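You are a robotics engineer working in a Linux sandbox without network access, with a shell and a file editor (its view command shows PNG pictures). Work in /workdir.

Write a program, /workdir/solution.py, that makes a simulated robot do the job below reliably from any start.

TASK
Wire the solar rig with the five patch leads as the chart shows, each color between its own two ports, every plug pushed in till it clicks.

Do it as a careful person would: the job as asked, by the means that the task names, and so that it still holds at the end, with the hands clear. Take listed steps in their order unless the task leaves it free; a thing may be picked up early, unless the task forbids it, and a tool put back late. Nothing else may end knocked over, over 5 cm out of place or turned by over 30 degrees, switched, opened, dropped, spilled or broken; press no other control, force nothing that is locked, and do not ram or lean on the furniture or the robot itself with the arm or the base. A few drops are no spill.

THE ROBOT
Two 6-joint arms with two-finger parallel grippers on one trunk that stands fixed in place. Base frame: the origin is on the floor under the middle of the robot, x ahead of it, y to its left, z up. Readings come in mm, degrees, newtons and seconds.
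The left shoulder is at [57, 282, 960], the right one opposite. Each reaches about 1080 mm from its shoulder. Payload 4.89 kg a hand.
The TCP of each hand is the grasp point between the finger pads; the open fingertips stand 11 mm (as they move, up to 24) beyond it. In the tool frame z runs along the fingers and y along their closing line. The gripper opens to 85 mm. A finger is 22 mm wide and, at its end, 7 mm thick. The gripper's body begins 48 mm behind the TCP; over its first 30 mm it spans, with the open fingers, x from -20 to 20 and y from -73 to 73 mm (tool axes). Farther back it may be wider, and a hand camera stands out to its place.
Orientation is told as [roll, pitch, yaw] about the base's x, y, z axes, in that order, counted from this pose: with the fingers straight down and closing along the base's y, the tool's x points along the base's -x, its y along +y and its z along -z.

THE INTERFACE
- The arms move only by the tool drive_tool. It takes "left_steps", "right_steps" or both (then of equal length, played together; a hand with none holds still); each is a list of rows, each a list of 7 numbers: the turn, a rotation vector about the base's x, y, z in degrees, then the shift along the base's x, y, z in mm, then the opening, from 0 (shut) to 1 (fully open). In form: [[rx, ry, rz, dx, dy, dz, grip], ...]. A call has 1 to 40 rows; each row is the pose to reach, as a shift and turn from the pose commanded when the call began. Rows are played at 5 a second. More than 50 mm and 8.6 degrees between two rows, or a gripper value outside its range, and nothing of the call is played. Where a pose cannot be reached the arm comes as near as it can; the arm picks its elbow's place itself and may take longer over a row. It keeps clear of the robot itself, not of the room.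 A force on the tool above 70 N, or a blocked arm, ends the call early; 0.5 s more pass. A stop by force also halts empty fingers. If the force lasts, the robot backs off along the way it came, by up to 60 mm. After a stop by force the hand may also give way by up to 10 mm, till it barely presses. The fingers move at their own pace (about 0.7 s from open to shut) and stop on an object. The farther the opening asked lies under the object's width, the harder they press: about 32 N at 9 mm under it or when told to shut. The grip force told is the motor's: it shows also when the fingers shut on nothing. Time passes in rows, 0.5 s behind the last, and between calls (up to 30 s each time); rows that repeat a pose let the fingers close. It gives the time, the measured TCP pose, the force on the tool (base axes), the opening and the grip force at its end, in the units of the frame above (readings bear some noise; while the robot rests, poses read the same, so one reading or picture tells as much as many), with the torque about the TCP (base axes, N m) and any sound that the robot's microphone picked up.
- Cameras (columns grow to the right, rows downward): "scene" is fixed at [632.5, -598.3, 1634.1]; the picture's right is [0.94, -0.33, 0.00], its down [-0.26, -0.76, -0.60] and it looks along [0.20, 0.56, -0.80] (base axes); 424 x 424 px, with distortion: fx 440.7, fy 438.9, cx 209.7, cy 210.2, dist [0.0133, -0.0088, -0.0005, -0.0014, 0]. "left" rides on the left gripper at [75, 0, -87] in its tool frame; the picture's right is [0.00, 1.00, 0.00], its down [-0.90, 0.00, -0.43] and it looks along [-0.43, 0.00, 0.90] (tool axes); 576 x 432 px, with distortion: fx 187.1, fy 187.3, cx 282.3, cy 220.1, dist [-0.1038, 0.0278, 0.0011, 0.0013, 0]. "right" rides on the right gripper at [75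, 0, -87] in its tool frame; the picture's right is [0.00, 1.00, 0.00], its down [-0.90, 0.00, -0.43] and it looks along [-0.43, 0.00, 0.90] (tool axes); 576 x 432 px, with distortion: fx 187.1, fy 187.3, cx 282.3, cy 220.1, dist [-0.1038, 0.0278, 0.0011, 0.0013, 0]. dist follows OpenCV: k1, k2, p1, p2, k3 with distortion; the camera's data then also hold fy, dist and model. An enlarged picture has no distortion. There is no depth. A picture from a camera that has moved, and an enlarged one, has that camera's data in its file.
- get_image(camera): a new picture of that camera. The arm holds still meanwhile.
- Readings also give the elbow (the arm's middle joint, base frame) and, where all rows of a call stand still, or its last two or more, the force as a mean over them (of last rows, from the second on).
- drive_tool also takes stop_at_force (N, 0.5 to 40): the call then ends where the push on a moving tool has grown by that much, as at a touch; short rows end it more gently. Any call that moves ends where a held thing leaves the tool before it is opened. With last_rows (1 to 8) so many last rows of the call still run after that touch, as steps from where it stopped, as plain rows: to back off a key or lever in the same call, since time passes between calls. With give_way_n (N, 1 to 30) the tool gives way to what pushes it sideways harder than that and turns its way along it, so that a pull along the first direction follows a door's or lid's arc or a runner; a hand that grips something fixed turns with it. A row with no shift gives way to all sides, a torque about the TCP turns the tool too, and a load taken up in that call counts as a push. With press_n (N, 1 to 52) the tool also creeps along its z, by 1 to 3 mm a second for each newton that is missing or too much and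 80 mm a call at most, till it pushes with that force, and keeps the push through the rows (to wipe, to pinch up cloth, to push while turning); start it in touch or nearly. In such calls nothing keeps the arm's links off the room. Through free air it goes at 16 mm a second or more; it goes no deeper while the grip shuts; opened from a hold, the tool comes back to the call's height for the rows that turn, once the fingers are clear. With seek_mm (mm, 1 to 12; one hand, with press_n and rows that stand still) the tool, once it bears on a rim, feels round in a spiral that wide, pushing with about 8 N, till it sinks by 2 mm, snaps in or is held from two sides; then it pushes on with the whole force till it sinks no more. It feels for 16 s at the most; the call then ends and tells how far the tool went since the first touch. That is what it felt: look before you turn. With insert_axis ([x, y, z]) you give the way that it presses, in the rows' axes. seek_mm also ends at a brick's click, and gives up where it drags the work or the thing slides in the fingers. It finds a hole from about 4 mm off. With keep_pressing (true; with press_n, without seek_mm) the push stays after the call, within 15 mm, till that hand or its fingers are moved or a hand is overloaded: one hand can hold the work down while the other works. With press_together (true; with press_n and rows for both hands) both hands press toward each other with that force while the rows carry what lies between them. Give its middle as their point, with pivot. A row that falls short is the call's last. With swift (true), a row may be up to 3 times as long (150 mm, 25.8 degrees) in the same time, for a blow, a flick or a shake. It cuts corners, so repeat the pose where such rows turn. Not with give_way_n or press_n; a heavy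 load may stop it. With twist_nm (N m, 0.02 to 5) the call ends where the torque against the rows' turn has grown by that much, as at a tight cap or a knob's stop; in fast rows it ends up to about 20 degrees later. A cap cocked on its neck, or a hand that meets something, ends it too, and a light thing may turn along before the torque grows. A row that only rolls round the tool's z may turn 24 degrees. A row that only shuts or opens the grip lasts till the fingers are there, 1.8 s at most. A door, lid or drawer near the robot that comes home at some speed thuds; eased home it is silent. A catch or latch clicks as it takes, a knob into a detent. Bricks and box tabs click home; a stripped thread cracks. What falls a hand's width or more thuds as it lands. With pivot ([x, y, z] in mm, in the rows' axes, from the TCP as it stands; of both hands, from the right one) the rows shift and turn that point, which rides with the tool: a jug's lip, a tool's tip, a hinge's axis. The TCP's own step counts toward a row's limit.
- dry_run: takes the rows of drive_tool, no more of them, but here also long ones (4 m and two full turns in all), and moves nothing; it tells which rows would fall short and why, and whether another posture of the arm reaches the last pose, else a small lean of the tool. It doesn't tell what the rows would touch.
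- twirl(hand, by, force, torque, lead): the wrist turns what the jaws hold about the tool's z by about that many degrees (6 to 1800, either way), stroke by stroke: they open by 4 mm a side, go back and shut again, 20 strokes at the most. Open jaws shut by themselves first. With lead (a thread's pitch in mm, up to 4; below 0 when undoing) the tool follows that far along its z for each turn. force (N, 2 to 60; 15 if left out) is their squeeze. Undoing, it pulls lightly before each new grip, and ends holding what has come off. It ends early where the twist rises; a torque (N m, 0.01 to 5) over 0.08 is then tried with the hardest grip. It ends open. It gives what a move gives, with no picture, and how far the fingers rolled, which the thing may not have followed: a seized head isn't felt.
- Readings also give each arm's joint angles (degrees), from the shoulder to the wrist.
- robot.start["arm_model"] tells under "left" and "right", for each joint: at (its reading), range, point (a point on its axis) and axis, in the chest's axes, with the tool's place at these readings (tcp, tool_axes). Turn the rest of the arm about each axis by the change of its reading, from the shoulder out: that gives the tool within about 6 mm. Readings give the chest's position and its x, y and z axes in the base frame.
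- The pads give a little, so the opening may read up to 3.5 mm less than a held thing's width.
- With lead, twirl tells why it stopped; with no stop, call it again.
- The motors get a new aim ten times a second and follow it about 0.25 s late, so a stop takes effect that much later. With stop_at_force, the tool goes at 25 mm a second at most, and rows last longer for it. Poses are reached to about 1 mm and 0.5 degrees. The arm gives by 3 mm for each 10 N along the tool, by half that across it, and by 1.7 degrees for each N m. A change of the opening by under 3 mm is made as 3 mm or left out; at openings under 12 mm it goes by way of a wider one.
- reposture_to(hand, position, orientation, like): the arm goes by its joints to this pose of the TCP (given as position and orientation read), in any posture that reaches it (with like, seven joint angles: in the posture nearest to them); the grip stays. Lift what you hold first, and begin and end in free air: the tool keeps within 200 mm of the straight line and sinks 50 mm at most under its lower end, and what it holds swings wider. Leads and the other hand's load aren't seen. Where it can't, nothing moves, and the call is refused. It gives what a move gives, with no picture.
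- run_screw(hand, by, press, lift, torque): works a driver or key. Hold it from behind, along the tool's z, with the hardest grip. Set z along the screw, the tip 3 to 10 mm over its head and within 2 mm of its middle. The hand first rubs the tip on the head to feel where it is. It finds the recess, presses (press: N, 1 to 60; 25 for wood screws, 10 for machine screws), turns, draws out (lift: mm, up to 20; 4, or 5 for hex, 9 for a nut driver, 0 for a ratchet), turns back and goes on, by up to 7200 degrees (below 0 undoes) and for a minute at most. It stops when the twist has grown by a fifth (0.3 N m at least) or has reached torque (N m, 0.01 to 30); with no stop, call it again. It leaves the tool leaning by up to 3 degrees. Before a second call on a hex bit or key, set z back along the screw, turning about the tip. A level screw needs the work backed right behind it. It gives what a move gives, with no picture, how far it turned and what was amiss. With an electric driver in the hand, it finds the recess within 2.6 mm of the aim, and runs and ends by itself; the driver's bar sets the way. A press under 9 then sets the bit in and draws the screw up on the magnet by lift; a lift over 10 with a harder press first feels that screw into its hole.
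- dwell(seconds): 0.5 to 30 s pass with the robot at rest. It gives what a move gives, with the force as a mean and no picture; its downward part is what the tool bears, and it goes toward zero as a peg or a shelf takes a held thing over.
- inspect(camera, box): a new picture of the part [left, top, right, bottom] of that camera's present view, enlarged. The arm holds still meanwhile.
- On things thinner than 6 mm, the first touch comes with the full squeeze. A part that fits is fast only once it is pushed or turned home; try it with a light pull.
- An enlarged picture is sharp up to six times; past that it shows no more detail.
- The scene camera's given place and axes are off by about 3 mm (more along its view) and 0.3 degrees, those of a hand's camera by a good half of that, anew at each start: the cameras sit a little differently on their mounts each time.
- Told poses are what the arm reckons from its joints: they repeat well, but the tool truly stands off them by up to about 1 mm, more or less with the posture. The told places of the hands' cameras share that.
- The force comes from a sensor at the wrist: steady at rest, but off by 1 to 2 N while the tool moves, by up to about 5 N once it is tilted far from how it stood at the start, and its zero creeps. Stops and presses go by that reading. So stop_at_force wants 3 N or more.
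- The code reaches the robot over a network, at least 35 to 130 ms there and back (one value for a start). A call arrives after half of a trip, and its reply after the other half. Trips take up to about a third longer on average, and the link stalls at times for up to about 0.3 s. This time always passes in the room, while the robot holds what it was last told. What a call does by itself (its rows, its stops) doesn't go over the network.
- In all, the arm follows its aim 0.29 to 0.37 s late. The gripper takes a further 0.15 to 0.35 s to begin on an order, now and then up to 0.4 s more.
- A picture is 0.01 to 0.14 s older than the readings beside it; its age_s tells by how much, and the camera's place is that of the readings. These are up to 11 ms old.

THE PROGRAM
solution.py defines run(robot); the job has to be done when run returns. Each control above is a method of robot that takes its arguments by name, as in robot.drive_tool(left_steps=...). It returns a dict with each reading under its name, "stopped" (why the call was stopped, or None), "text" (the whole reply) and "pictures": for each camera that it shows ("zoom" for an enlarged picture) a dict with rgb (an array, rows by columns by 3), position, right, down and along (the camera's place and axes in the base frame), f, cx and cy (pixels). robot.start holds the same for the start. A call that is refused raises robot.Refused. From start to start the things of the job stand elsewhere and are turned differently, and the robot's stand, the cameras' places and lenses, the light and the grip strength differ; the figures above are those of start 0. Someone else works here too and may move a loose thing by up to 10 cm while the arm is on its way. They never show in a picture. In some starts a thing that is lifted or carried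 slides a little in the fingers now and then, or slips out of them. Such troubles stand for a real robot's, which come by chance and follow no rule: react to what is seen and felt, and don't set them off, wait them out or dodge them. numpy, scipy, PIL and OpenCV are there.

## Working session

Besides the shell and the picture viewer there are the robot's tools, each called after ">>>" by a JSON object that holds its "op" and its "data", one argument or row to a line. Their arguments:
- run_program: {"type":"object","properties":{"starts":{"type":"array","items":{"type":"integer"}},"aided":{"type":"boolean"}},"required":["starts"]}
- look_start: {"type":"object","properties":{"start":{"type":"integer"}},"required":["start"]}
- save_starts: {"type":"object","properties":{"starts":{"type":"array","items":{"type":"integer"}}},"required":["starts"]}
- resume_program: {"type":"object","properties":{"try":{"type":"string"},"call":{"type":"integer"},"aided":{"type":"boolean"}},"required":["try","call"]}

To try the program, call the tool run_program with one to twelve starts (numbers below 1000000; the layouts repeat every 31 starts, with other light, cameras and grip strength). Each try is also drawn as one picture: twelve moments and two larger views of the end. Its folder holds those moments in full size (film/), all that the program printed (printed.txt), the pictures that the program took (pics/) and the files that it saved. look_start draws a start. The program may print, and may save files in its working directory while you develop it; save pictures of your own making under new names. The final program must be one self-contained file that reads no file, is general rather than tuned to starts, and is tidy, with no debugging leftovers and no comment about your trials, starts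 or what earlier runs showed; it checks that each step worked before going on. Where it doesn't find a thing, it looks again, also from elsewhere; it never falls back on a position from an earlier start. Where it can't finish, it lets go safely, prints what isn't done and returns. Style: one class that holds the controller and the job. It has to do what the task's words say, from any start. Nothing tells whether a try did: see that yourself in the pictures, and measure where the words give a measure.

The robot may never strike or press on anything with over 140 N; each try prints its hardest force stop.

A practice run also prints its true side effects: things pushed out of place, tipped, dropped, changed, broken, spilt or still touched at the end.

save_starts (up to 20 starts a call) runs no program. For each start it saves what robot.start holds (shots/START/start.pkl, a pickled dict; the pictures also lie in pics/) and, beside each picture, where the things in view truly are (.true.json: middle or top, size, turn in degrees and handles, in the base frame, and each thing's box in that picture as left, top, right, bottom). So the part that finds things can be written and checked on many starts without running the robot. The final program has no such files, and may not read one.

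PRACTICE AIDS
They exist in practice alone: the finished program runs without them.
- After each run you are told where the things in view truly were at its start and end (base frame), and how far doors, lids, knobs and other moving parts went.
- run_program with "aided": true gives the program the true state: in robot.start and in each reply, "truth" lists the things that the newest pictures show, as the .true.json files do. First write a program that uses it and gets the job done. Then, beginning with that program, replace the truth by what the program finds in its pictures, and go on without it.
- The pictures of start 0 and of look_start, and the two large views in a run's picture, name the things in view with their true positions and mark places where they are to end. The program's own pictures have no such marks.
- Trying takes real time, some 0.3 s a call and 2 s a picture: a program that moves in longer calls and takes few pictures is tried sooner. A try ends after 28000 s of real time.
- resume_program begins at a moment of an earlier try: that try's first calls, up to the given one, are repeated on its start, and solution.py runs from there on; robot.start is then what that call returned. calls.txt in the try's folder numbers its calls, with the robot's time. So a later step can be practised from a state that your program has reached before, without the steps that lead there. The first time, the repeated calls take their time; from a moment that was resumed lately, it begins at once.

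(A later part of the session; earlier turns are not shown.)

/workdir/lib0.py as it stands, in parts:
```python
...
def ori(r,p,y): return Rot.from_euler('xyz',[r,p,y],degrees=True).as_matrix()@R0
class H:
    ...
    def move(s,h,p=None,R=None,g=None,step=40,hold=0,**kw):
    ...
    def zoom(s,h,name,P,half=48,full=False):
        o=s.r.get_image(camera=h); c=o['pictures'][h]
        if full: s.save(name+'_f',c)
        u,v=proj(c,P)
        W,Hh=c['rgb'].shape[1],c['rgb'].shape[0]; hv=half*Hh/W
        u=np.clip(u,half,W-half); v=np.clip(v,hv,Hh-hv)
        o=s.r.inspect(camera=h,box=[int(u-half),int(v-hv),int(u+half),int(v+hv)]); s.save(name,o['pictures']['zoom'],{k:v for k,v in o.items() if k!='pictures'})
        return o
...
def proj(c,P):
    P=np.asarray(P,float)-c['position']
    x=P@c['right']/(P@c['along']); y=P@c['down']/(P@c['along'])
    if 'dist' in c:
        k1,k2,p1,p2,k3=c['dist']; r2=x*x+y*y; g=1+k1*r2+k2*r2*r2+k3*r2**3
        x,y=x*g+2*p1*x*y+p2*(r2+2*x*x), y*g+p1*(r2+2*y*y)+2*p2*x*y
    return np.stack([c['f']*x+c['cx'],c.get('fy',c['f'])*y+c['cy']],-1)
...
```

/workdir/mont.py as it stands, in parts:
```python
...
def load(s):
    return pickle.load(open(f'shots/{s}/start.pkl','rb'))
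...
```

>>> {"op": "run_program", "data": {
  "starts": [0],
  "aided": true
}}

```text
start 0: the program ran to its end; ended at 82 s after 83 calls; force stops 0; side effects: none; picture: runs/005_start0/film.png
truly, at the start (base frame, mm): yellow patch lead middle [652.0, 265.0, 743.0]; yellow patch plug middle [703.0, 377.0, 746.0], turned -52.0 degrees; yellow patch plug middle [772.0, 287.0, 746.0], turned -52.0 degrees; red patch lead middle [672.0, 118.0, 744.0]; red patch plug middle [791.0, 150.0, 746.0], turned -105.0 degrees; red patch plug middle [756.0, 14.0, 747.0], turned -118.0 degrees; purple patch lead middle [718.0, 9.0, 743.0]; purple patch plug middle [813.0, 87.0, 746.0], turned -79.0 degrees; purple patch plug middle [835.0, -25.0, 746.0], turned -78.0 degrees; blue patch lead middle [700.0, -164.0, 743.0]; blue patch plug middle [796.0, -85.0, 746.0], turned -78.0 degrees; blue patch plug middle [820.0, -196.0, 746.0], turned -78.0 degrees; green patch lead middle [759.0, -359.0, 743.0]; green patch plug middle [845.0, -272.0, 745.0], turned -72.0 degrees; green patch plug middle [880.0, -380.0, 745.0], turned -72.0 degrees; black jack insert middle [687.0, 515.0, 758.0], turned -78.0 degrees
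truly, at the end (base frame, mm): yellow patch lead middle [652.0, 265.0, 743.0]; yellow patch plug middle [703.0, 377.0, 746.0], turned -52.0 degrees; yellow patch plug middle [772.0, 287.0, 746.0], turned -52.0 degrees; red patch lead middle [672.0, 118.0, 744.0]; red patch plug middle [791.0, 150.0, 746.0], turned -105.0 degrees; red patch plug middle [756.0, 14.0, 747.0], turned -118.0 degrees; purple patch lead middle [718.0, 9.0, 743.0]; purple patch plug middle [813.0, 87.0, 746.0], turned -79.0 degrees; purple patch plug middle [835.0, -25.0, 746.0], turned -78.0 degrees; blue patch lead middle [700.0, -164.0, 743.0]; blue patch plug middle [796.0, -85.0, 746.0], turned -78.0 degrees; blue patch plug middle [820.0, -197.0, 746.0], turned -79.0 degrees; green patch lead middle [759.0, -359.0, 743.0]; green patch plug middle [845.0, -272.0, 745.0], turned -72.0 degrees; green patch plug middle [879.0, -380.0, 745.0], turned -72.0 degrees; sleeve pack middle [911.0, -482.0, 750.0], turned -81.0 degrees
 57.9, 0.0, 59.3, 117.1, 89.8, -24.5]
right_elbow: [418.0, -455.0, 1186.0]
right joints allow a turn about the tool's z of: [200.0, -150.0]
chest position: [0.0, 0.0, 959.9]
chest axes: [[1.0, 0.0, 0.0], [0.0, 1.0, 0.0], [0.0, 0.0, 1.0]]
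stopped in row 8 (right hand): the force on the tool changed by as much as was asked; the commanded pose now lies on the row's line, as far along as the tool got
move right [ 878.1 -380.6  755. ] -> [878.1, -380.2, 763.9] [0.3, 0.1, 17.8] F [-0.1, 0.4, 1.6] w 34.0 stop stopped in row 8 (right hand): the force on the tool changed by as much as was asked; the commanded pose now lies on the row's line, as far along as the tool got []
move right [ 878.1 -380.2  767.9] -> [877.9, -380.2, 767.9] [0.3, 0.1, 17.8] F [0.1, -0.2, 0.1] w 34.0 stop None []
move right [ 878.1 -380.2  767.9] -> [878.0, -380.2, 768.1] [0.3, 0.0, 17.8] F [0.2, -0.3, 0.4] w 16.8 stop None []
clock: 76.2
left_position: [449.7, 499.9, 1099.9]
left_orientation: [0.2, 0.0, -0.2]
left_wrist_force: [0.0, 0.1, 0.4]
left_mean force: [-0.06, 0.17, 0.35]
left_wrist_torque: [-0.03, 0.01, -0.01]
left_width: 85.1
left_gripper_force: 0.1
left_joint angles: [-31.1, -16.0, 0.0, 109.9, 94.1, 90.2, -31.3]
left_elbow: [-36.0, 353.9, 1368.8]
right_position: [878.0, -380.2, 768.1]
right_orientation: [0.3, 0.0, 17.8]
right_wrist_force: [0.2, -0.3, 0.4]
right_mean force: [0.18, -0.37, 0.3]
right_wrist_torque: [0.03, 0.04, -0.01]
right_width: 16.8
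right_gripper_force: 32.6
right_joint angles: [-6.7, 57.6, 0.0, 59.3, 116.7, 89.7, -24.5]
right_elbow: [417.0, -455.0, 1188.0]
right joints allow a turn about the tool's z of: [200.0, -150.0]
chest position: [0.0, 0.0, 959.9]
chest axes: [[1.0, 0.0, 0.0], [0.0, 1.0, 0.0], [0.0, 0.0, 1.0]]
move right [ 878.1 -380.2  802.9] -> [877.9, -380.5, 802.5] [0.3, 0.1, 17.8] F [0.1, -0.2, -0.1] w 16.8 stop None []
[{'name': 'green patch plug', 'centre': [845.0, -272.0, 745.0], 'size': [17.0, 11.0, 47.0], 'yaw': -72.0, 'tilt': 90, 'foot_top_z': [740.0, 751.0]}, {'name': 'green patch plug', 'centre': [880.0, -380.0, 780.0], 'size': [17.0, 11.0, 47.0], 'yaw': -72.0, 'tilt': 90, 'foot_top_z': [775.0, 786.0]}]
move right [ 878.1 -380.2  767.9] -> [877.7, -380.2, 767.8] [0.3, 0.1, 17.8] F [-0.1, 0.7, 1.9] w 16.8 stop None []
move right [ 878.1 -380.2  767.9] -> [877.7, -380.2, 767.8] [0.4, 0.1, 17.8] F [0.4, -0.1, 0.7] w 34.0 stop None []
move right [ 878.1 -380.2  900. ] -> [877.8, -380.2, 899.5] [0.3, 0.1, 17.8] F [0.1, -0.3, 0.0] w 34.0 stop None []
```

```bash
cd /workdir && grep -E '^move' runs/005_start0/printed.txt | cut -c1-150 | sed -n '9,16p;24,31p'; python3 -c "
import cv2,numpy as np
r='runs/005_start0/'
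ims=[cv2.resize(cv2.imread(r+f'{k}{i}.png')[::-1,::-1],(480,360)) for i in range(3) for k in ['q','s','o','l']]
cv2.imwrite('v/a.png',np.vstack([np.hstack(ims[k:k+4]) for k in (0,4,8)]))
"
```

```text
move right [835. -25. 896.] -> [834.9, -24.5, 895.9] [-0.2, -0.1, 12.0] F [0.0, -0.2, -0.1] w 33.6 stop None []
move right [833.  -25.4 796. ] -> [832.7, -24.7, 795.7] [-0.2, -0.1, 12.2] F [0.1, 0.2, 0.6] w 33.6 stop None []
move right [833.  -25.4 756. ] -> [833.0, -24.9, 763.8] [-0.2, -0.1, 12.2] F [0.2, -0.4, 1.4] w 33.6 stop stopped in row 8 (right hand): the force on 
move right [833.  -24.9 767.8] -> [832.9, -24.7, 767.8] [-0.2, -0.1, 12.2] F [0.1, 0.0, 0.2] w 33.6 stop None []
move right [833.  -24.9 767.8] -> [832.9, -24.7, 767.9] [-0.2, -0.1, 12.2] F [0.1, -0.1, 0.0] w 12.9 stop None []
move right [833.  -24.9 802.8] -> [832.7, -25.4, 802.3] [0.0, 0.0, 12.1] F [0.0, 0.2, 0.2] w 12.9 stop None []
move right [833.  -24.9 767.8] -> [833.2, -25.3, 768.0] [0.1, -0.1, 12.2] F [-3.6, -0.1, 9.5] w 12.9 stop None []
move right [833.  -24.9 767.8] -> [833.1, -25.3, 768.0] [0.1, 0.0, 12.2] F [0.2, 0.2, 0.9] w 34.0 stop None []
move right [ 820. -196.  896.] -> [819.7, -196.7, 895.9] [0.0, 0.1, 11.9] F [-0.1, -0.2, 0.1] w 34.0 stop None []
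move right [ 818.  -196.4  796. ] -> [817.6, -196.8, 795.7] [0.0, 0.2, 12.0] F [0.1, 0.0, 0.6] w 34.0 stop None []
move right [ 818.  -196.4  756. ] -> [818.0, -196.8, 763.7] [0.0, 0.1, 12.0] F [-0.1, 0.2, 2.0] w 34.0 stop stopped in row 8 (right hand): the force o
move right [ 818.  -196.8  767.7] -> [818.0, -197.1, 767.7] [0.0, 0.1, 12.0] F [0.1, 0.0, 0.0] w 34.0 stop None []
move right [ 818.  -196.8  767.7] -> [818.0, -197.0, 767.7] [0.0, 0.1, 11.5] F [0.0, -0.3, 0.3] w 15.2 stop None []
move right [ 818.  -196.8  802.7] -> [817.3, -196.9, 802.4] [0.0, 0.1, 11.5] F [0.6, 0.2, 0.4] w 15.2 stop None []
move right [ 818.  -196.8  767.7] -> [818.0, -196.9, 767.7] [0.0, 0.1, 11.5] F [-4.3, -0.4, 11.3] w 15.2 stop None []
move right [ 818.  -196.8  767.7] -> [818.0, -197.0, 767.7] [0.0, 0.1, 11.5] F [-0.2, -0.1, 0.6] w 34.0 stop None []
```

View /workdir/v/a.png

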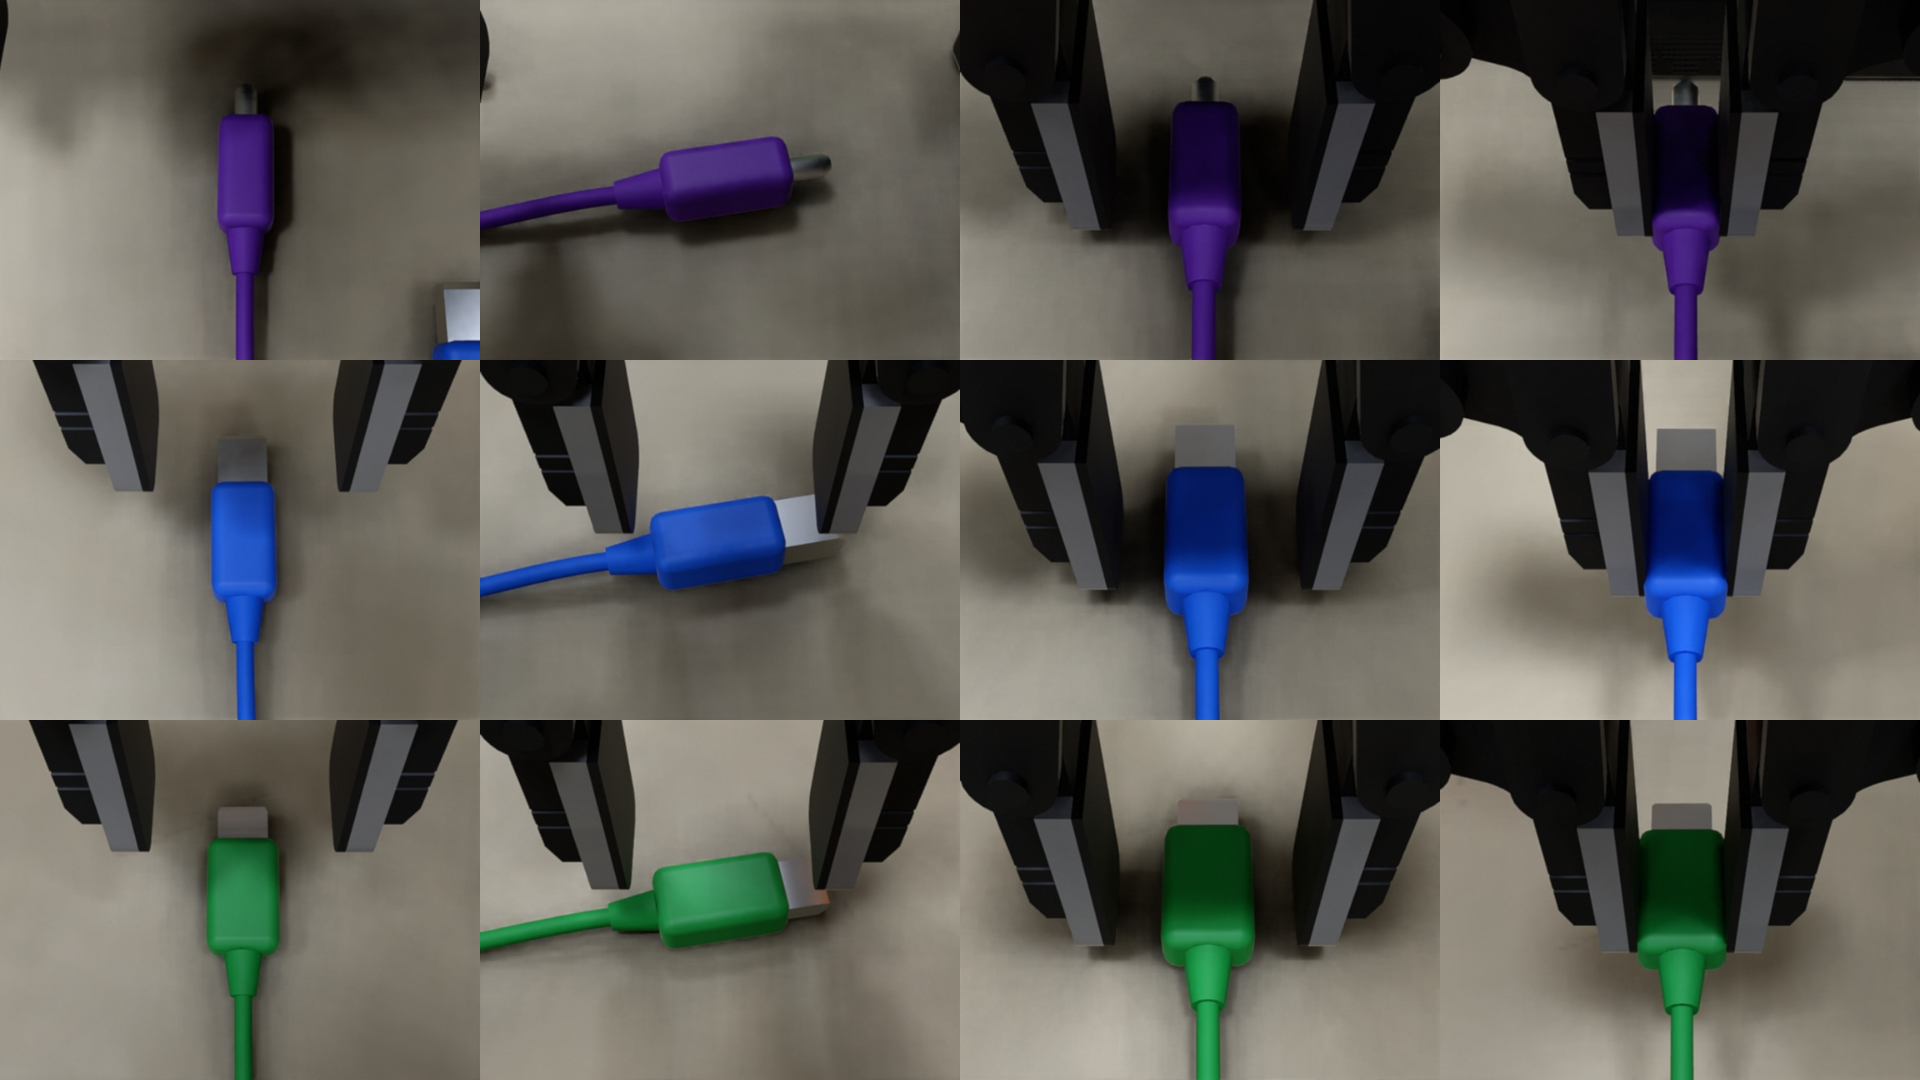

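```bash
cd /workdir && cat > t4.py <<'EOF'
from lib0 import *
a=np.radians(11.8);U=np.array([np.cos(a),np.sin(a),0]);V=np.array([-np.sin(a),np.cos(a),0]);Z=np.array([0,0,1.])
def rect(c,O,ex,ey,w,h,res):
    xs=np.arange(-w,w+1e-6,res);ys=np.arange(-h,h+1e-6,res)
    X,Y=np.meshgrid(xs,ys)
    uv=proj(c,O+X[...,None]*ex+Y[...,None]*ey).astype(np.float32)
    return cv2.remap(c['rgb'],uv[...,0],uv[...,1],cv2.INTER_CUBIC)
def grid(im,res,step=5):
    im=im.copy();h,w=im.shape[:2]
    for k in range(-20,21):
        x=int(round(w//2+k*step/res));y=int(round(h//2+k*step/res))
        if 0<=x<w: im[::4,x]=(255,255,0) if k else (255,0,0)
        if 0<=y<h: im[y,::4]=(255,255,0) if k else (255,0,0)
    return im
if __name__=='__main__':
    r='runs/004_start0/'
    for i,v in enumerate([-476,-386,-291,-241,-191,-91,-41,9,104,189]):
        c=pickle.load(open(r+f'p{i}.pkl','rb'))
        P=873.7*U+v*V+778*Z
        im=rect(c,P,V,Z,14,10,0.05).astype(float)
        g=im.min(2)
        # inner region: flood from the darkest seed near the centre
        gb=cv2.GaussianBlur(im.max(2),(0,0),40); 
        seed={0:(-4.5,0)}.get(i,(0,0))
        sx,sy=int(280+seed[0]/.05),200
        lo=g[sy,sx]
        m=(g<lo+45).astype(np.uint8); n,l,st,ce=cv2.connectedComponentsWithStats(m)
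        k=l[sy,sx]; print(i,v,'centre',(ce[k]-[280,200])*.05,'size',st[k,2:4]*.05)
        cx,cy=ce[k].astype(int)
        if i in(1,3,4,2): print(np.round(g[cy,cx:cx+170:4]).astype(int))
    r='runs/005_start0/'
    ims=[]
    for i,(P,yaw,zt) in enumerate([([835,-25,746.5],12,0),([820,-196,746.5],12,0),([880,-380,745.5],18,0)]):
        a=np.radians(yaw);D=np.array([np.cos(a),np.sin(a),0]);E=np.array([-np.sin(a),np.cos(a),0])
        row=[]
        for k in 'qs':
            c=pickle.load(open(r+f'{k}{i}.pkl','rb'))
            row.append(grid(rect(c,np.array(P,float),D,E,35,15,0.08),0.08))
        ims.append(np.hstack(row))
    cv2.imwrite('v/a.png',np.vstack(ims)[...,::-1])
EOF
python3 t4.py
```

```text
0 -476 centre [1.0488126 0.1147093] size [28.05 20.05]
1 -386 centre [ 0.69418133 -0.8844159 ] size [13.05  9.05]
[  9   9  10   9   9  10   9   9   9   9  10  10   9   9  10  10  11  10
  10   9   9   9  10  10   9  10  10   9   9   9  10   9  16  62  95  96
 100 127 137 137 138 139 140]
2 -291 centre [ 0.5816278  -0.65662947] size [13.35  5.65]
[ 14  15  14  14  13  13  13  14  12  13  13  14  13  14  13  13  14  14
  13  13  14  14  15  14  13  13  13  13  13  14  13  13  13  43  84 104
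 100  64  26  21  22  22  23]
3 -241 centre [ 0.6413911  -0.68661487] size [12.95  8.95]
[ 19  19  18  20  20  19  19  18  19  19  18  19  20  19  19  19  19  19
  18  20  19  19  18  19  18  19  20  19  19  20  18  16  34  89 127 125
  80  32  30  31  31  29  31]
4 -191 centre [ 0.76609752 -0.59248577] size [6.7 6.5]
[  8   9   9   9  10  11  12  13  12  12  13  14  14  15  16  14  21  58
 101 112  92  45  21  24  25  25  23  24  25  25  26  26  24  24  26  25
  25  25  25  25  24  25  26]
5 -91 centre [ 0.52660703 -0.15844563] size [6.7 6.5]
6 -41 centre [ 0.53294559 -0.25948756] size [6.7  6.55]
7 9 centre [ 0.63919076 -0.06359997] size [6.7 6.5]
8 104 centre [0.61091691 0.21138641] size [6.65 6.45]
9 189 centre [-1.35252141  5.04094025] size [13.4 12. ]
```

View /workdir/v/a.png

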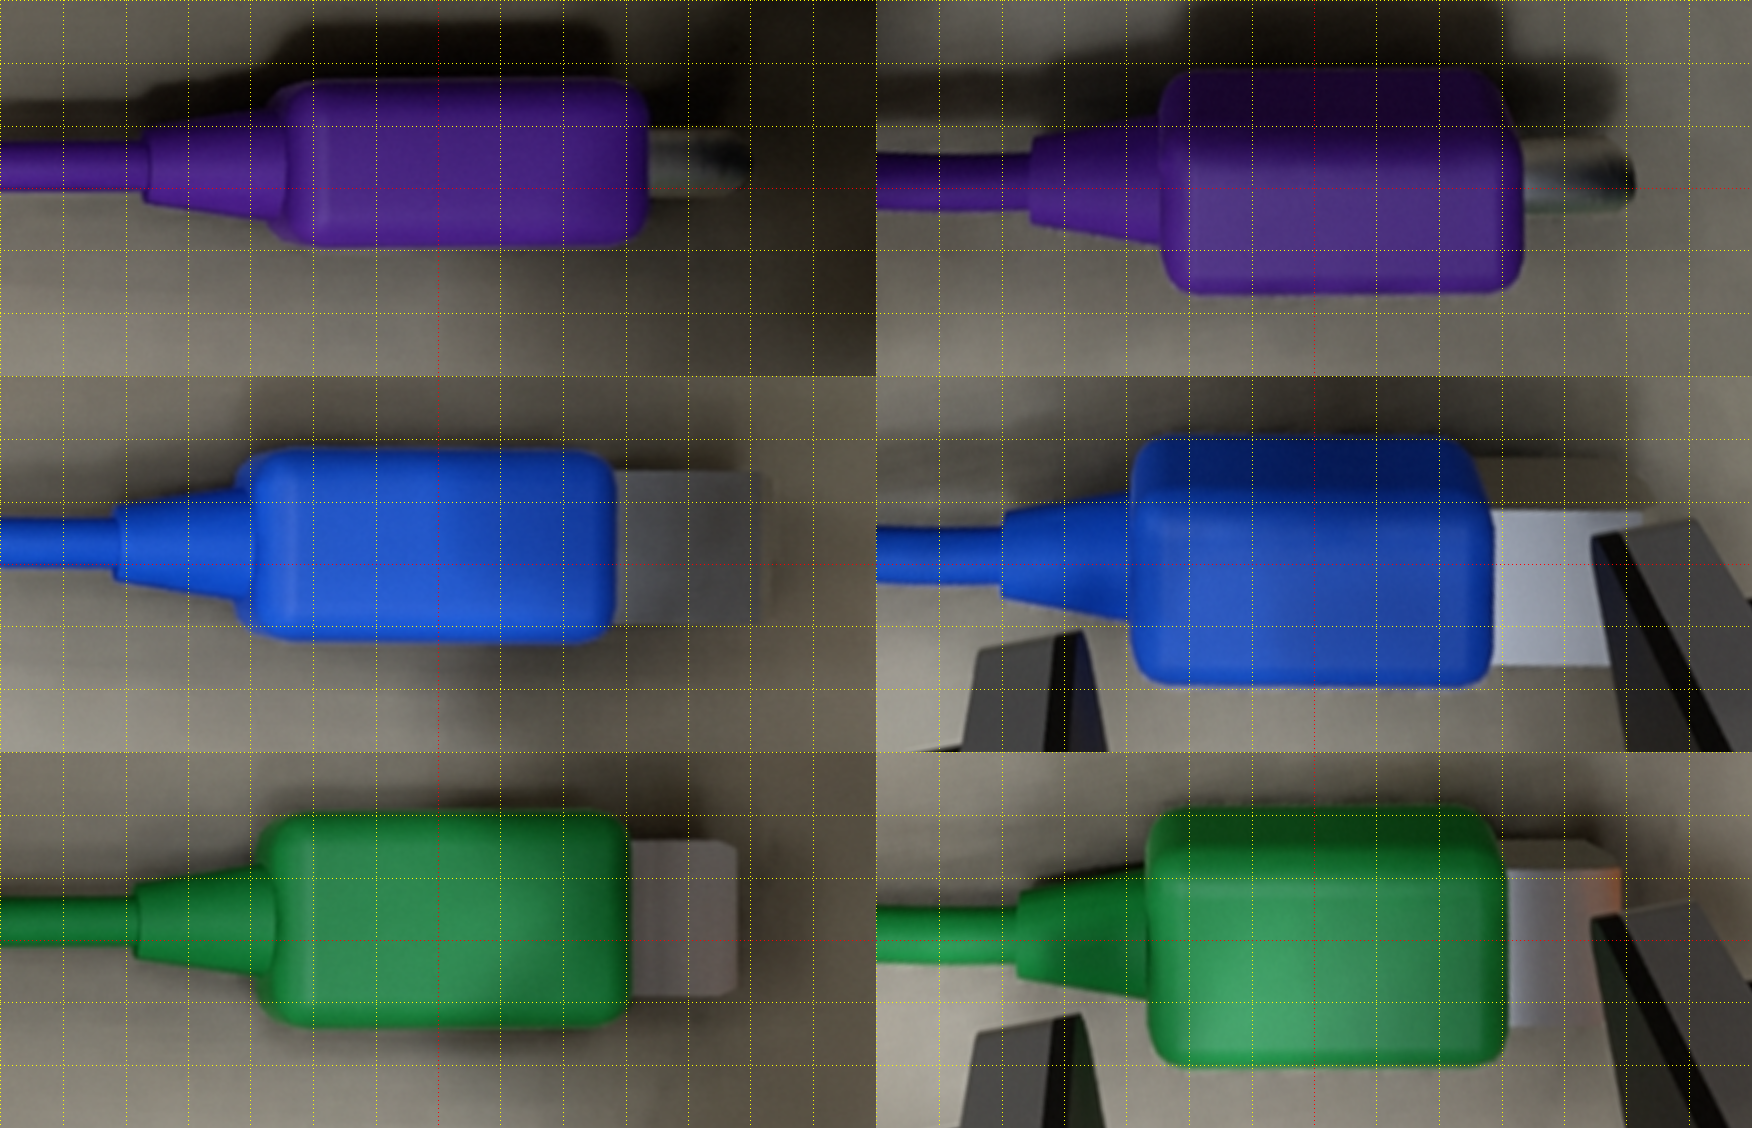

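```bash
cd /workdir && sed -i 's/            print(o\[.text.\])$/            pass/' lib0.py && cat lib0.py > solution.py; cat >> solution.py <<'EOF'
def extra(o):
    return [l for l in o['text'].split('\n') if not l.startswith(('left','right_','right j','chest','clock'))]
def run(robot):
    h=H(robot)
    h.move('left',[450,500,1100])
    a=np.radians(11.8);U=np.array([np.cos(a),np.sin(a),0]);V=np.array([-np.sin(a),np.cos(a),0]);Z=np.array([0,0,1.])
    tr=[t for t in robot.start['truth'] if 'patch plug' in t['name']]
    for i,(t,v,off,tip,hh) in enumerate([(tr[5],-191,0,10,6.5),(tr[7],-386,-1.5,13,6.5),(tr[9],-481,.5,9,5.5)]):
        a=np.radians(t['yaw']+90); D=np.array([np.cos(a),np.sin(a),0])
        P=np.array(t['centre'],float)+D*off; P[2]=740+hh
        R=ori(0,-15,t['yaw']+90)
        G=P-D*2-R[:,2]*20
        h.move('right',h.p['right']*[1,1,0]+[0,0,900])
        h.move('right',G+[0,0,130],R,g=0.33)
        h.move('right',G+[0,0,20])
        o=h.move('right',G+[0,0,-10],stop_at_force=5,step=5)
        h.move('right',h.p['right']+[0,0,2])
        h.zoom('right',f'o{i}',P,48)
        o=h.move('right',g=0,hold=3)
        h.zoom('right',f'c{i}',P,48)
        inh=R.T@(P+D*14-np.array(o['right_position'])); inh[1]=0
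        print('inhand front',inh)
        h.move('right',h.p['right']+[0,0,40])
        R=ori(0,-15,11.8)
        Q=873.7*U+v*V+778*Z
        o=h.move('right',Q-U*(tip+15)-R@inh,R)
        o=h.zoom('right',f'l{i}',Q-U*25,48,True)
        print([x for x in o['truth'] if x['name']==t['name']])
        h.move('right',Q-U*(tip+3)-R@inh,R)
        for d in np.arange(-2,tip+12,1.):
            o=h.move('right',Q-U*(tip-d)-R@inh,R,hold=1)
            F=np.array(o['right_wrist_force'])
            print('   d',d,'meas',round(float((np.array(o['right_position'])+R@inh-Q)@U+tip),1),'F',np.round([F@U,F@V,F[2]],1),o['right_wrist_torque'],extra(o),[k for k in o if not k.startswith(('left','right','chest'))])
            if F@U<-45: break
        h.zoom('right',f'i{i}',Q-U*10,48)
        h.move('right',h.p['right']-U*5)
        h.move('right',g=0.33,hold=2)
        h.move('right',h.p['right']-R[:,2]*50)
        o=h.zoom('right',f'e{i}',Q-U*10,64)
        print([x for x in o['truth'] if x['name'].startswith(t['name'][:4])])
    h.move('right',h.p['right']*[1,1,0]+[0,0,900])
EOF
```

```text
(no output)
```

>>> {"op": "run_program", "data": {
  "starts": [0],
  "aided": true
}}

```text
start 0: the program ran to its end; ended at 136 s after 136 calls; force stops 0; side effects: none; picture: runs/006_start0/film.png
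truly, at the start (base frame, mm): yellow patch lead middle [652.0, 265.0, 743.0]; yellow patch plug middle [703.0, 377.0, 746.0], turned -52.0 degrees; yellow patch plug middle [772.0, 287.0, 746.0], turned -52.0 degrees; red patch lead middle [672.0, 118.0, 744.0]; red patch plug middle [791.0, 150.0, 746.0], turned -105.0 degrees; red patch plug middle [756.0, 14.0, 747.0], turned -118.0 degrees; purple patch lead middle [718.0, 9.0, 743.0]; purple patch plug middle [813.0, 87.0, 746.0], turned -79.0 degrees; purple patch plug middle [835.0, -25.0, 746.0], turned -78.0 degrees; blue patch lead middle [700.0, -164.0, 743.0]; blue patch plug middle [796.0, -85.0, 746.0], turned -78.0 degrees; blue patch plug middle [820.0, -196.0, 746.0], turned -78.0 degrees; green patch lead middle [759.0, -359.0, 743.0]; green patch plug middle [845.0, -272.0, 745.0], turned -72.0 degrees; green patch plug middle [880.0, -380.0, 745.0], turned -72.0 degrees; black jack insert middle [687.0, 515.0, 758.0], turned -78.0 degrees
truly, at the end (base frame, mm): yellow patch lead middle [652.0, 265.0, 743.0]; yellow patch plug middle [703.0, 377.0, 746.0], turned -52.0 degrees; yellow patch plug middle [772.0, 287.0, 746.0], turned -52.0 degrees; red patch lead middle [672.0, 118.0, 744.0]; red patch plug middle [791.0, 150.0, 746.0], turned -105.0 degrees; red patch plug middle [756.0, 14.0, 747.0], turned -118.0 degrees; purple patch lead middle [743.0, 14.0, 751.0]; purple patch plug middle [812.0, 87.0, 746.0], turned -82.0 degrees; purple patch plug middle [879.0, -9.0, 776.0], turned -78.0 degrees; blue patch lead middle [760.0, -196.0, 743.0]; blue patch plug middle [797.0, -84.0, 746.0], turned -61.0 degrees; blue patch plug middle [909.0, -204.0, 746.0], turned -73.0 degrees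; green patch lead middle [795.0, -342.0, 743.0]; green patch plug middle [845.0, -270.0, 745.0], turned -81.0 degrees; green patch plug middle [927.0, -307.0, 745.0], turned -56.0 degrees; lamp pack middle [1009.0, -462.0, 751.0], turned -74.0 degrees
8 stop None []
   d 11.0 meas 8.5 F [-42.2   1.7   6.4] [-0.19, 0.67, 0.05] [] ['stopped', 'text', 'clock', 'truth', 'pictures']
move right [ 936.4 -295.8  800.8] -> [933.4, -296.1, 800.4] [0.0, -14.6, 11.4] F [-41.7, -6.6, 6.5] w 16.8 stop None []
   d 12.0 meas 9.0 F [-42.2   2.1   6.5] [-0.16, 0.65, 0.05] [] ['stopped', 'text', 'clock', 'truth', 'pictures']
move right [ 937.3 -295.6  800.8] -> [933.7, -296.0, 800.4] [0.0, -14.4, 11.4] F [-42.1, -6.6, 5.8] w 16.8 stop None []
   d 13.0 meas 9.3 F [-42.6   2.1   5.8] [-0.17, 0.66, 0.04] [] ['stopped', 'text', 'clock', 'truth', 'pictures']
move right [ 938.3 -295.4  800.8] -> [935.8, -295.7, 800.1] [0.0, -14.5, 11.4] F [-40.3, -6.1, 5.7] w 16.8 stop None []
   d 14.0 meas 11.5 F [-40.7   2.3   5.7] [-0.23, 0.65, 0.04] [] ['stopped', 'text', 'clock', 'truth', 'pictures']
move right [ 939.3 -295.2  800.8] -> [936.9, -295.3, 799.6] [0.0, -14.6, 11.5] F [-39.1, -6.0, 5.8] w 16.8 stop None []
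   d 15.0 meas 12.6 F [-39.5   2.1   5.8] [-0.21, 0.66, 0.07] [] ['stopped', 'text', 'clock', 'truth', 'pictures']
move right [ 940.3 -294.9  800.8] -> [937.0, -295.3, 799.6] [0.1, -14.4, 11.5] F [-42.7, -6.7, 6.8] w 16.8 stop None []
   d 16.0 meas 12.7 F [-43.2   2.2   6.8] [-0.21, 0.75, 0.08] [] ['stopped', 'text', 'clock', 'truth', 'pictures']
move right [ 941.3 -294.7  800.8] -> [937.1, -295.3, 799.7] [0.1, -14.2, 11.5] F [-47.5, -8.3, 7.2] w 16.8 stop None []
   d 17.0 meas 12.8 F [-48.2   1.6   7.2] [-0.2, 0.83, 0.11] [] ['stopped', 'text', 'clock', 'truth', 'pictures']
move right [ 936.4 -295.8  800.8] -> [936.8, -295.3, 799.4] [0.1, -15.0, 11.5] F [-31.7, -4.2, 4.3] w 16.8 stop None []
move right [ 936.4 -295.8  800.8] -> [936.7, -295.5, 799.5] [0.1, -15.0, 11.5] F [-1.0, 0.2, 0.6] w 28.1 stop None []
move right [ 923.7 -298.4  849.1] -> [932.1, -296.5, 847.9] [-0.3, -16.5, 11.6] F [-1.1, 0.4, -0.3] w 28.1 stop None []
[{'name': 'green patch lead', 'centre': [795.0, -342.0, 743.0], 'corners': [[727.0, -340.0, 742.0], [780.0, -397.0, 742.0], [909.0, -319.0, 745.0], [824.0, -274.0, 745.0]], 'top_z': 746.0}, {'name': 'green patch plug', 'centre': [845.0, -270.0, 745.0], 'size': [17.0, 11.0, 47.0], 'yaw': -81.0, 'tilt': 90, 'foot_top_z': [740.0, 751.0]}, {'name': 'green patch plug', 'centre': [927.0, -307.0, 745.0], 'size': [17.0, 11.0, 47.0], 'yaw': -56.0, 'tilt': 90, 'foot_top_z': [740.0, 751.0]}]
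move right [ 932.1 -296.5  900. ] -> [932.4, -296.1, 900.4] [-0.3, -16.6, 11.6] F [-0.6, 0.2, -0.3] w 28.1 stop None []
```

```bash
cd /workdir && grep -E '^   d|inhand|^\[' runs/006_start0/printed.txt | sed "s/\['stopped.*//" | cut -c1-330 | grep -v lead; python3 -c "
import cv2,numpy as np
r='runs/006_start0/'
ims=[cv2.resize(cv2.imread(r+f'{k}{i}.png')[::-1,::-1],(480,360)) for i in range(3) for k in ['c','l','i','e']]
cv2.imwrite('v/a.png',np.vstack([np.hstack(ims[k:k+4]) for k in (0,4,8)]))
"
```

```text
inhand front [-14.72382696   0.          26.72131351]
[{'name': 'purple patch plug', 'centre': [813.0, 87.0, 746.0], 'size': [13.0, 13.0, 48.0], 'yaw': -79.0, 'tilt': 90, 'foot_top_z': [740.0, 753.0]}, {'name': 'purple patch plug', 'centre': [856.0, -17.0, 778.0], 'size': [13.0, 13.0, 48.0], 'yaw': -78.0, 'tilt': 90, 'foot_top_z': [771.0, 784.0]}]
   d -2.0 meas -2.3 F [-1.3  0.3  0.5] [-0.07, -0.13, -0.01] [] 
   d -1.0 meas -1.5 F [-1.1  0.4  0.4] [-0.09, -0.12, -0.02] [] 
   d 0.0 meas -0.3 F [-1.3  0.4  0.1] [-0.06, -0.15, -0.01] [] 
   d 1.0 meas 0.7 F [-1.   0.4  0.1] [-0.08, -0.11, -0.01] [] 
   d 2.0 meas 1.3 F [-3.8  0.7  0.4] [-0.08, -0.07, -0.03] [] 
   d 3.0 meas 1.3 F [-3.7  1.   0.3] [-0.12, -0.06, -0.03] [] 
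   d 4.0 meas 1.4 F [-8.8  0.2  0.9] [-0.13, 0.02, -0.06] [] 
   d 5.0 meas 1.5 F [-12.    0.5   1. ] [-0.12, 0.11, -0.04] [] 
   d 6.0 meas 1.6 F [-16.8  -0.4   1.7] [-0.18, 0.16, -0.07] [] 
   d 7.0 meas 1.6 F [-21.9  -1.7   4.1] [-0.19, 0.18, -0.1] [] 
   d 8.0 meas 1.7 F [-24.   -1.    4.7] [-0.2, 0.24, -0.1] [] 
   d 9.0 meas 1.7 F [-29.   -2.    5.6] [-0.25, 0.32, -0.12] [] 
   d 10.0 meas 1.7 F [-28.9  -1.9   5.6] [-0.25, 0.32, -0.12] [] 
   d 11.0 meas 14.8 F [-14.7   4.7  -0.6] [-0.07, 0.21, 0.01] [] 
   d 12.0 meas 14.9 F [-19.3   3.    0.3] [-0.07, 0.25, -0.05] [] 
   d 13.0 meas 15.0 F [-21.9   3.7   0.7] [-0.07, 0.31, -0.05] [] 
   d 14.0 meas 15.2 F [-26.8   2.2   1.7] [-0.05, 0.37, -0.09] [] 
   d 15.0 meas 15.2 F [-29.6   3.1   2.2] [-0.09, 0.43, -0.1] [] 
   d 16.0 meas 15.3 F [-31.6   1.    2.6] [-0.06, 0.46, -0.1] [] 
   d 17.0 meas 15.3 F [-34.2   1.7   3.1] [-0.08, 0.5, -0.09] [] 
   d 18.0 meas 15.4 F [-38.6   0.6   4. ] [-0.11, 0.6, -0.1] [] 
   d 19.0 meas 15.4 F [-41.8   1.1   4.2] [-0.11, 0.63, -0.1] [] 
   d 20.0 meas 15.5 F [-46.7   0.    5. ] [-0.15, 0.73, -0.12] [] 
inhand front [-14.87347125   0.          26.14024487]
[{'name': 'blue patch plug', 'centre': [797.0, -84.0, 746.0], 'size': [15.0, 13.0, 51.0], 'yaw': -66.0, 'tilt': 90, 'foot_top_z': [740.0, 753.0]}, {'name': 'blue patch plug', 'centre': [895.0, -207.0, 777.0], 'size': [15.0, 13.0, 51.0], 'yaw': -78.0, 'tilt': 90, 'foot_top_z': [771.0, 784.0]}]
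   d -2.0 meas -2.3 F [-1.3  0.5  0.5] [-0.1, -0.14, -0.01] [] 
   d -1.0 meas -0.9 F [-1.4  0.2  0.1] [-0.04, -0.15, 0.0] [] 
   d 0.0 meas 0.3 F [-1.7  0.5  0. ] [-0.07, -0.14, -0.02] [] 
   d 1.0 meas 0.4 F [-4.2  1.3  0.6] [-0.06, -0.1, -0.01] [] 
   d 2.0 meas 0.4 F [-8.4  0.8  1.4] [-0.09, -0.03, -0.04] [] 
   d 3.0 meas 0.4 F [-8.8  0.9  1.3] [-0.09, -0.08, -0.04] [] 
   d 4.0 meas 0.5 F [-13.8   0.1   1.9] [-0.11, 0.03, -0.09] [] 
   d 5.0 meas 0.6 F [-17.2   0.9   2.1] [-0.11, 0.1, -0.08] [] 
   d 6.0 meas 0.6 F [-22.    0.3   2.7] [-0.13, 0.16, -0.11] [] 
   d 7.0 meas 0.7 F [-24.7   1.1   3.4] [-0.13, 0.2, -0.1] [] 
   d 8.0 meas 0.7 F [-28.5   0.3   4.2] [-0.15, 0.25, -0.14] [] 
   d 9.0 meas 0.7 F [-31.3   1.2   4.8] [-0.15, 0.3, -0.13] [] 
   d 10.0 meas 10.3 F [-28.    3.2   2.4] [-0.17, 0.44, -0.07] [] 
   d 11.0 meas 10.4 F [-33.1   2.3   4. ] [-0.2, 0.48, -0.12] [] 
   d 12.0 meas 10.4 F [-33.    2.2   3.9] [-0.18, 0.49, -0.11] [] 
   d 13.0 meas 10.5 F [-38.    1.7   4.1] [-0.2, 0.61, -0.16] [] 
   d 14.0 meas 10.6 F [-41.2   2.5   4.2] [-0.2, 0.68, -0.15] [] 
   d 15.0 meas 15.3 F [-30.4   1.8   3.9] [-0.16, 0.45, -0.12] [] 
   d 16.0 meas 15.4 F [-33.4   2.3   3.7] [-0.18, 0.51, -0.13] [] 
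   d 17.0 meas 15.4 F [-33.3   2.3   3.9] [-0.18, 0.54, -0.13] [] 
   d 18.0 meas 15.5 F [-37.3   1.4   4.8] [-0.19, 0.62, -0.16] [] 
   d 19.0 meas 15.6 F [-40.2   2.3   5.3] [-0.19, 0.67, -0.15] [] 
   d 20.0 meas 17.6 F [-38.8   1.2   4.8] [-0.2, 0.53, -0.1] [] 
   d 21.0 meas 17.7 F [-43.4   0.3   5.4] [-0.16, 0.57, -0.07] [] 
   d 22.0 meas 17.7 F [-46.3   1.4   5.8] [-0.2, 0.64, -0.09] [] 
inhand front [-14.00014679   0.          27.35562494]
[{'name': 'green patch plug', 'centre': [845.0, -271.0, 745.0], 'size': [17.0, 11.0, 47.0], 'yaw': -78.0, 'tilt': 90, 'foot_top_z': [740.0, 751.0]}, {'name': 'green patch plug', 'centre': [915.0, -300.0, 778.0], 'size': [17.0, 11.0, 47.0], 'yaw': -78.0, 'tilt': 90, 'foot_top_z': [773.0, 784.0]}]
   d -2.0 meas -2.6 F [-1.2  0.3  0. ] [-0.07, -0.13, -0.01] [] 
   d -1.0 meas -1.0 F [-1.1  0.4  0.1] [-0.08, -0.12, -0.01] [] 
   d 0.0 meas -0.4 F [-1.3  0.5  0. ] [-0.08, -0.16, -0.02] [] 
   d 1.0 meas 0.8 F [-2.3  0.3 -0.1] [-0.05, -0.1, 0.0] [] 
   d 2.0 meas 0.9 F [-4.4  1.3  0.5] [-0.07, -0.07, 0.02] [] 
   d 3.0 meas 1.0 F [-8.7  0.9  1.3] [-0.09, 0.02, 0.01] [] 
   d 4.0 meas 1.0 F [-13.7   0.2   1.9] [-0.11, 0.12, 0.0] [] 
   d 5.0 meas 1.0 F [-13.8   0.3   2. ] [-0.12, 0.12, 0.0] [] 
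   d 6.0 meas 1.1 F [-17.8   1.5   3.9] [-0.11, 0.14, 0.02] [] 
   d 7.0 meas 1.2 F [-22.4   0.8   4.8] [-0.12, 0.2, 0.03] [] 
   d 8.0 meas 1.3 F [-26.3   0.3   5.8] [-0.15, 0.28, 0.0] [] 
   d 9.0 meas 1.3 F [-28.8   1.1   6.2] [-0.13, 0.33, 0.03] [] 
   d 10.0 meas 1.3 F [-33.4   0.6   6.8] [-0.16, 0.44, 0.02] [] 
   d 11.0 meas 8.5 F [-42.2   1.7   6.4] [-0.19, 0.67, 0.05] [] 
   d 12.0 meas 9.0 F [-42.2   2.1   6.5] [-0.16, 0.65, 0.05] [] 
   d 13.0 meas 9.3 F [-42.6   2.1   5.8] [-0.17, 0.66, 0.04] [] 
   d 14.0 meas 11.5 F [-40.7   2.3   5.7] [-0.23, 0.65, 0.04] [] 
   d 15.0 meas 12.6 F [-39.5   2.1   5.8] [-0.21, 0.66, 0.07] [] 
   d 16.0 meas 12.7 F [-43.2   2.2   6.8] [-0.21, 0.75, 0.08] [] 
   d 17.0 meas 12.8 F [-48.2   1.6   7.2] [-0.2, 0.83, 0.11] [] 
```

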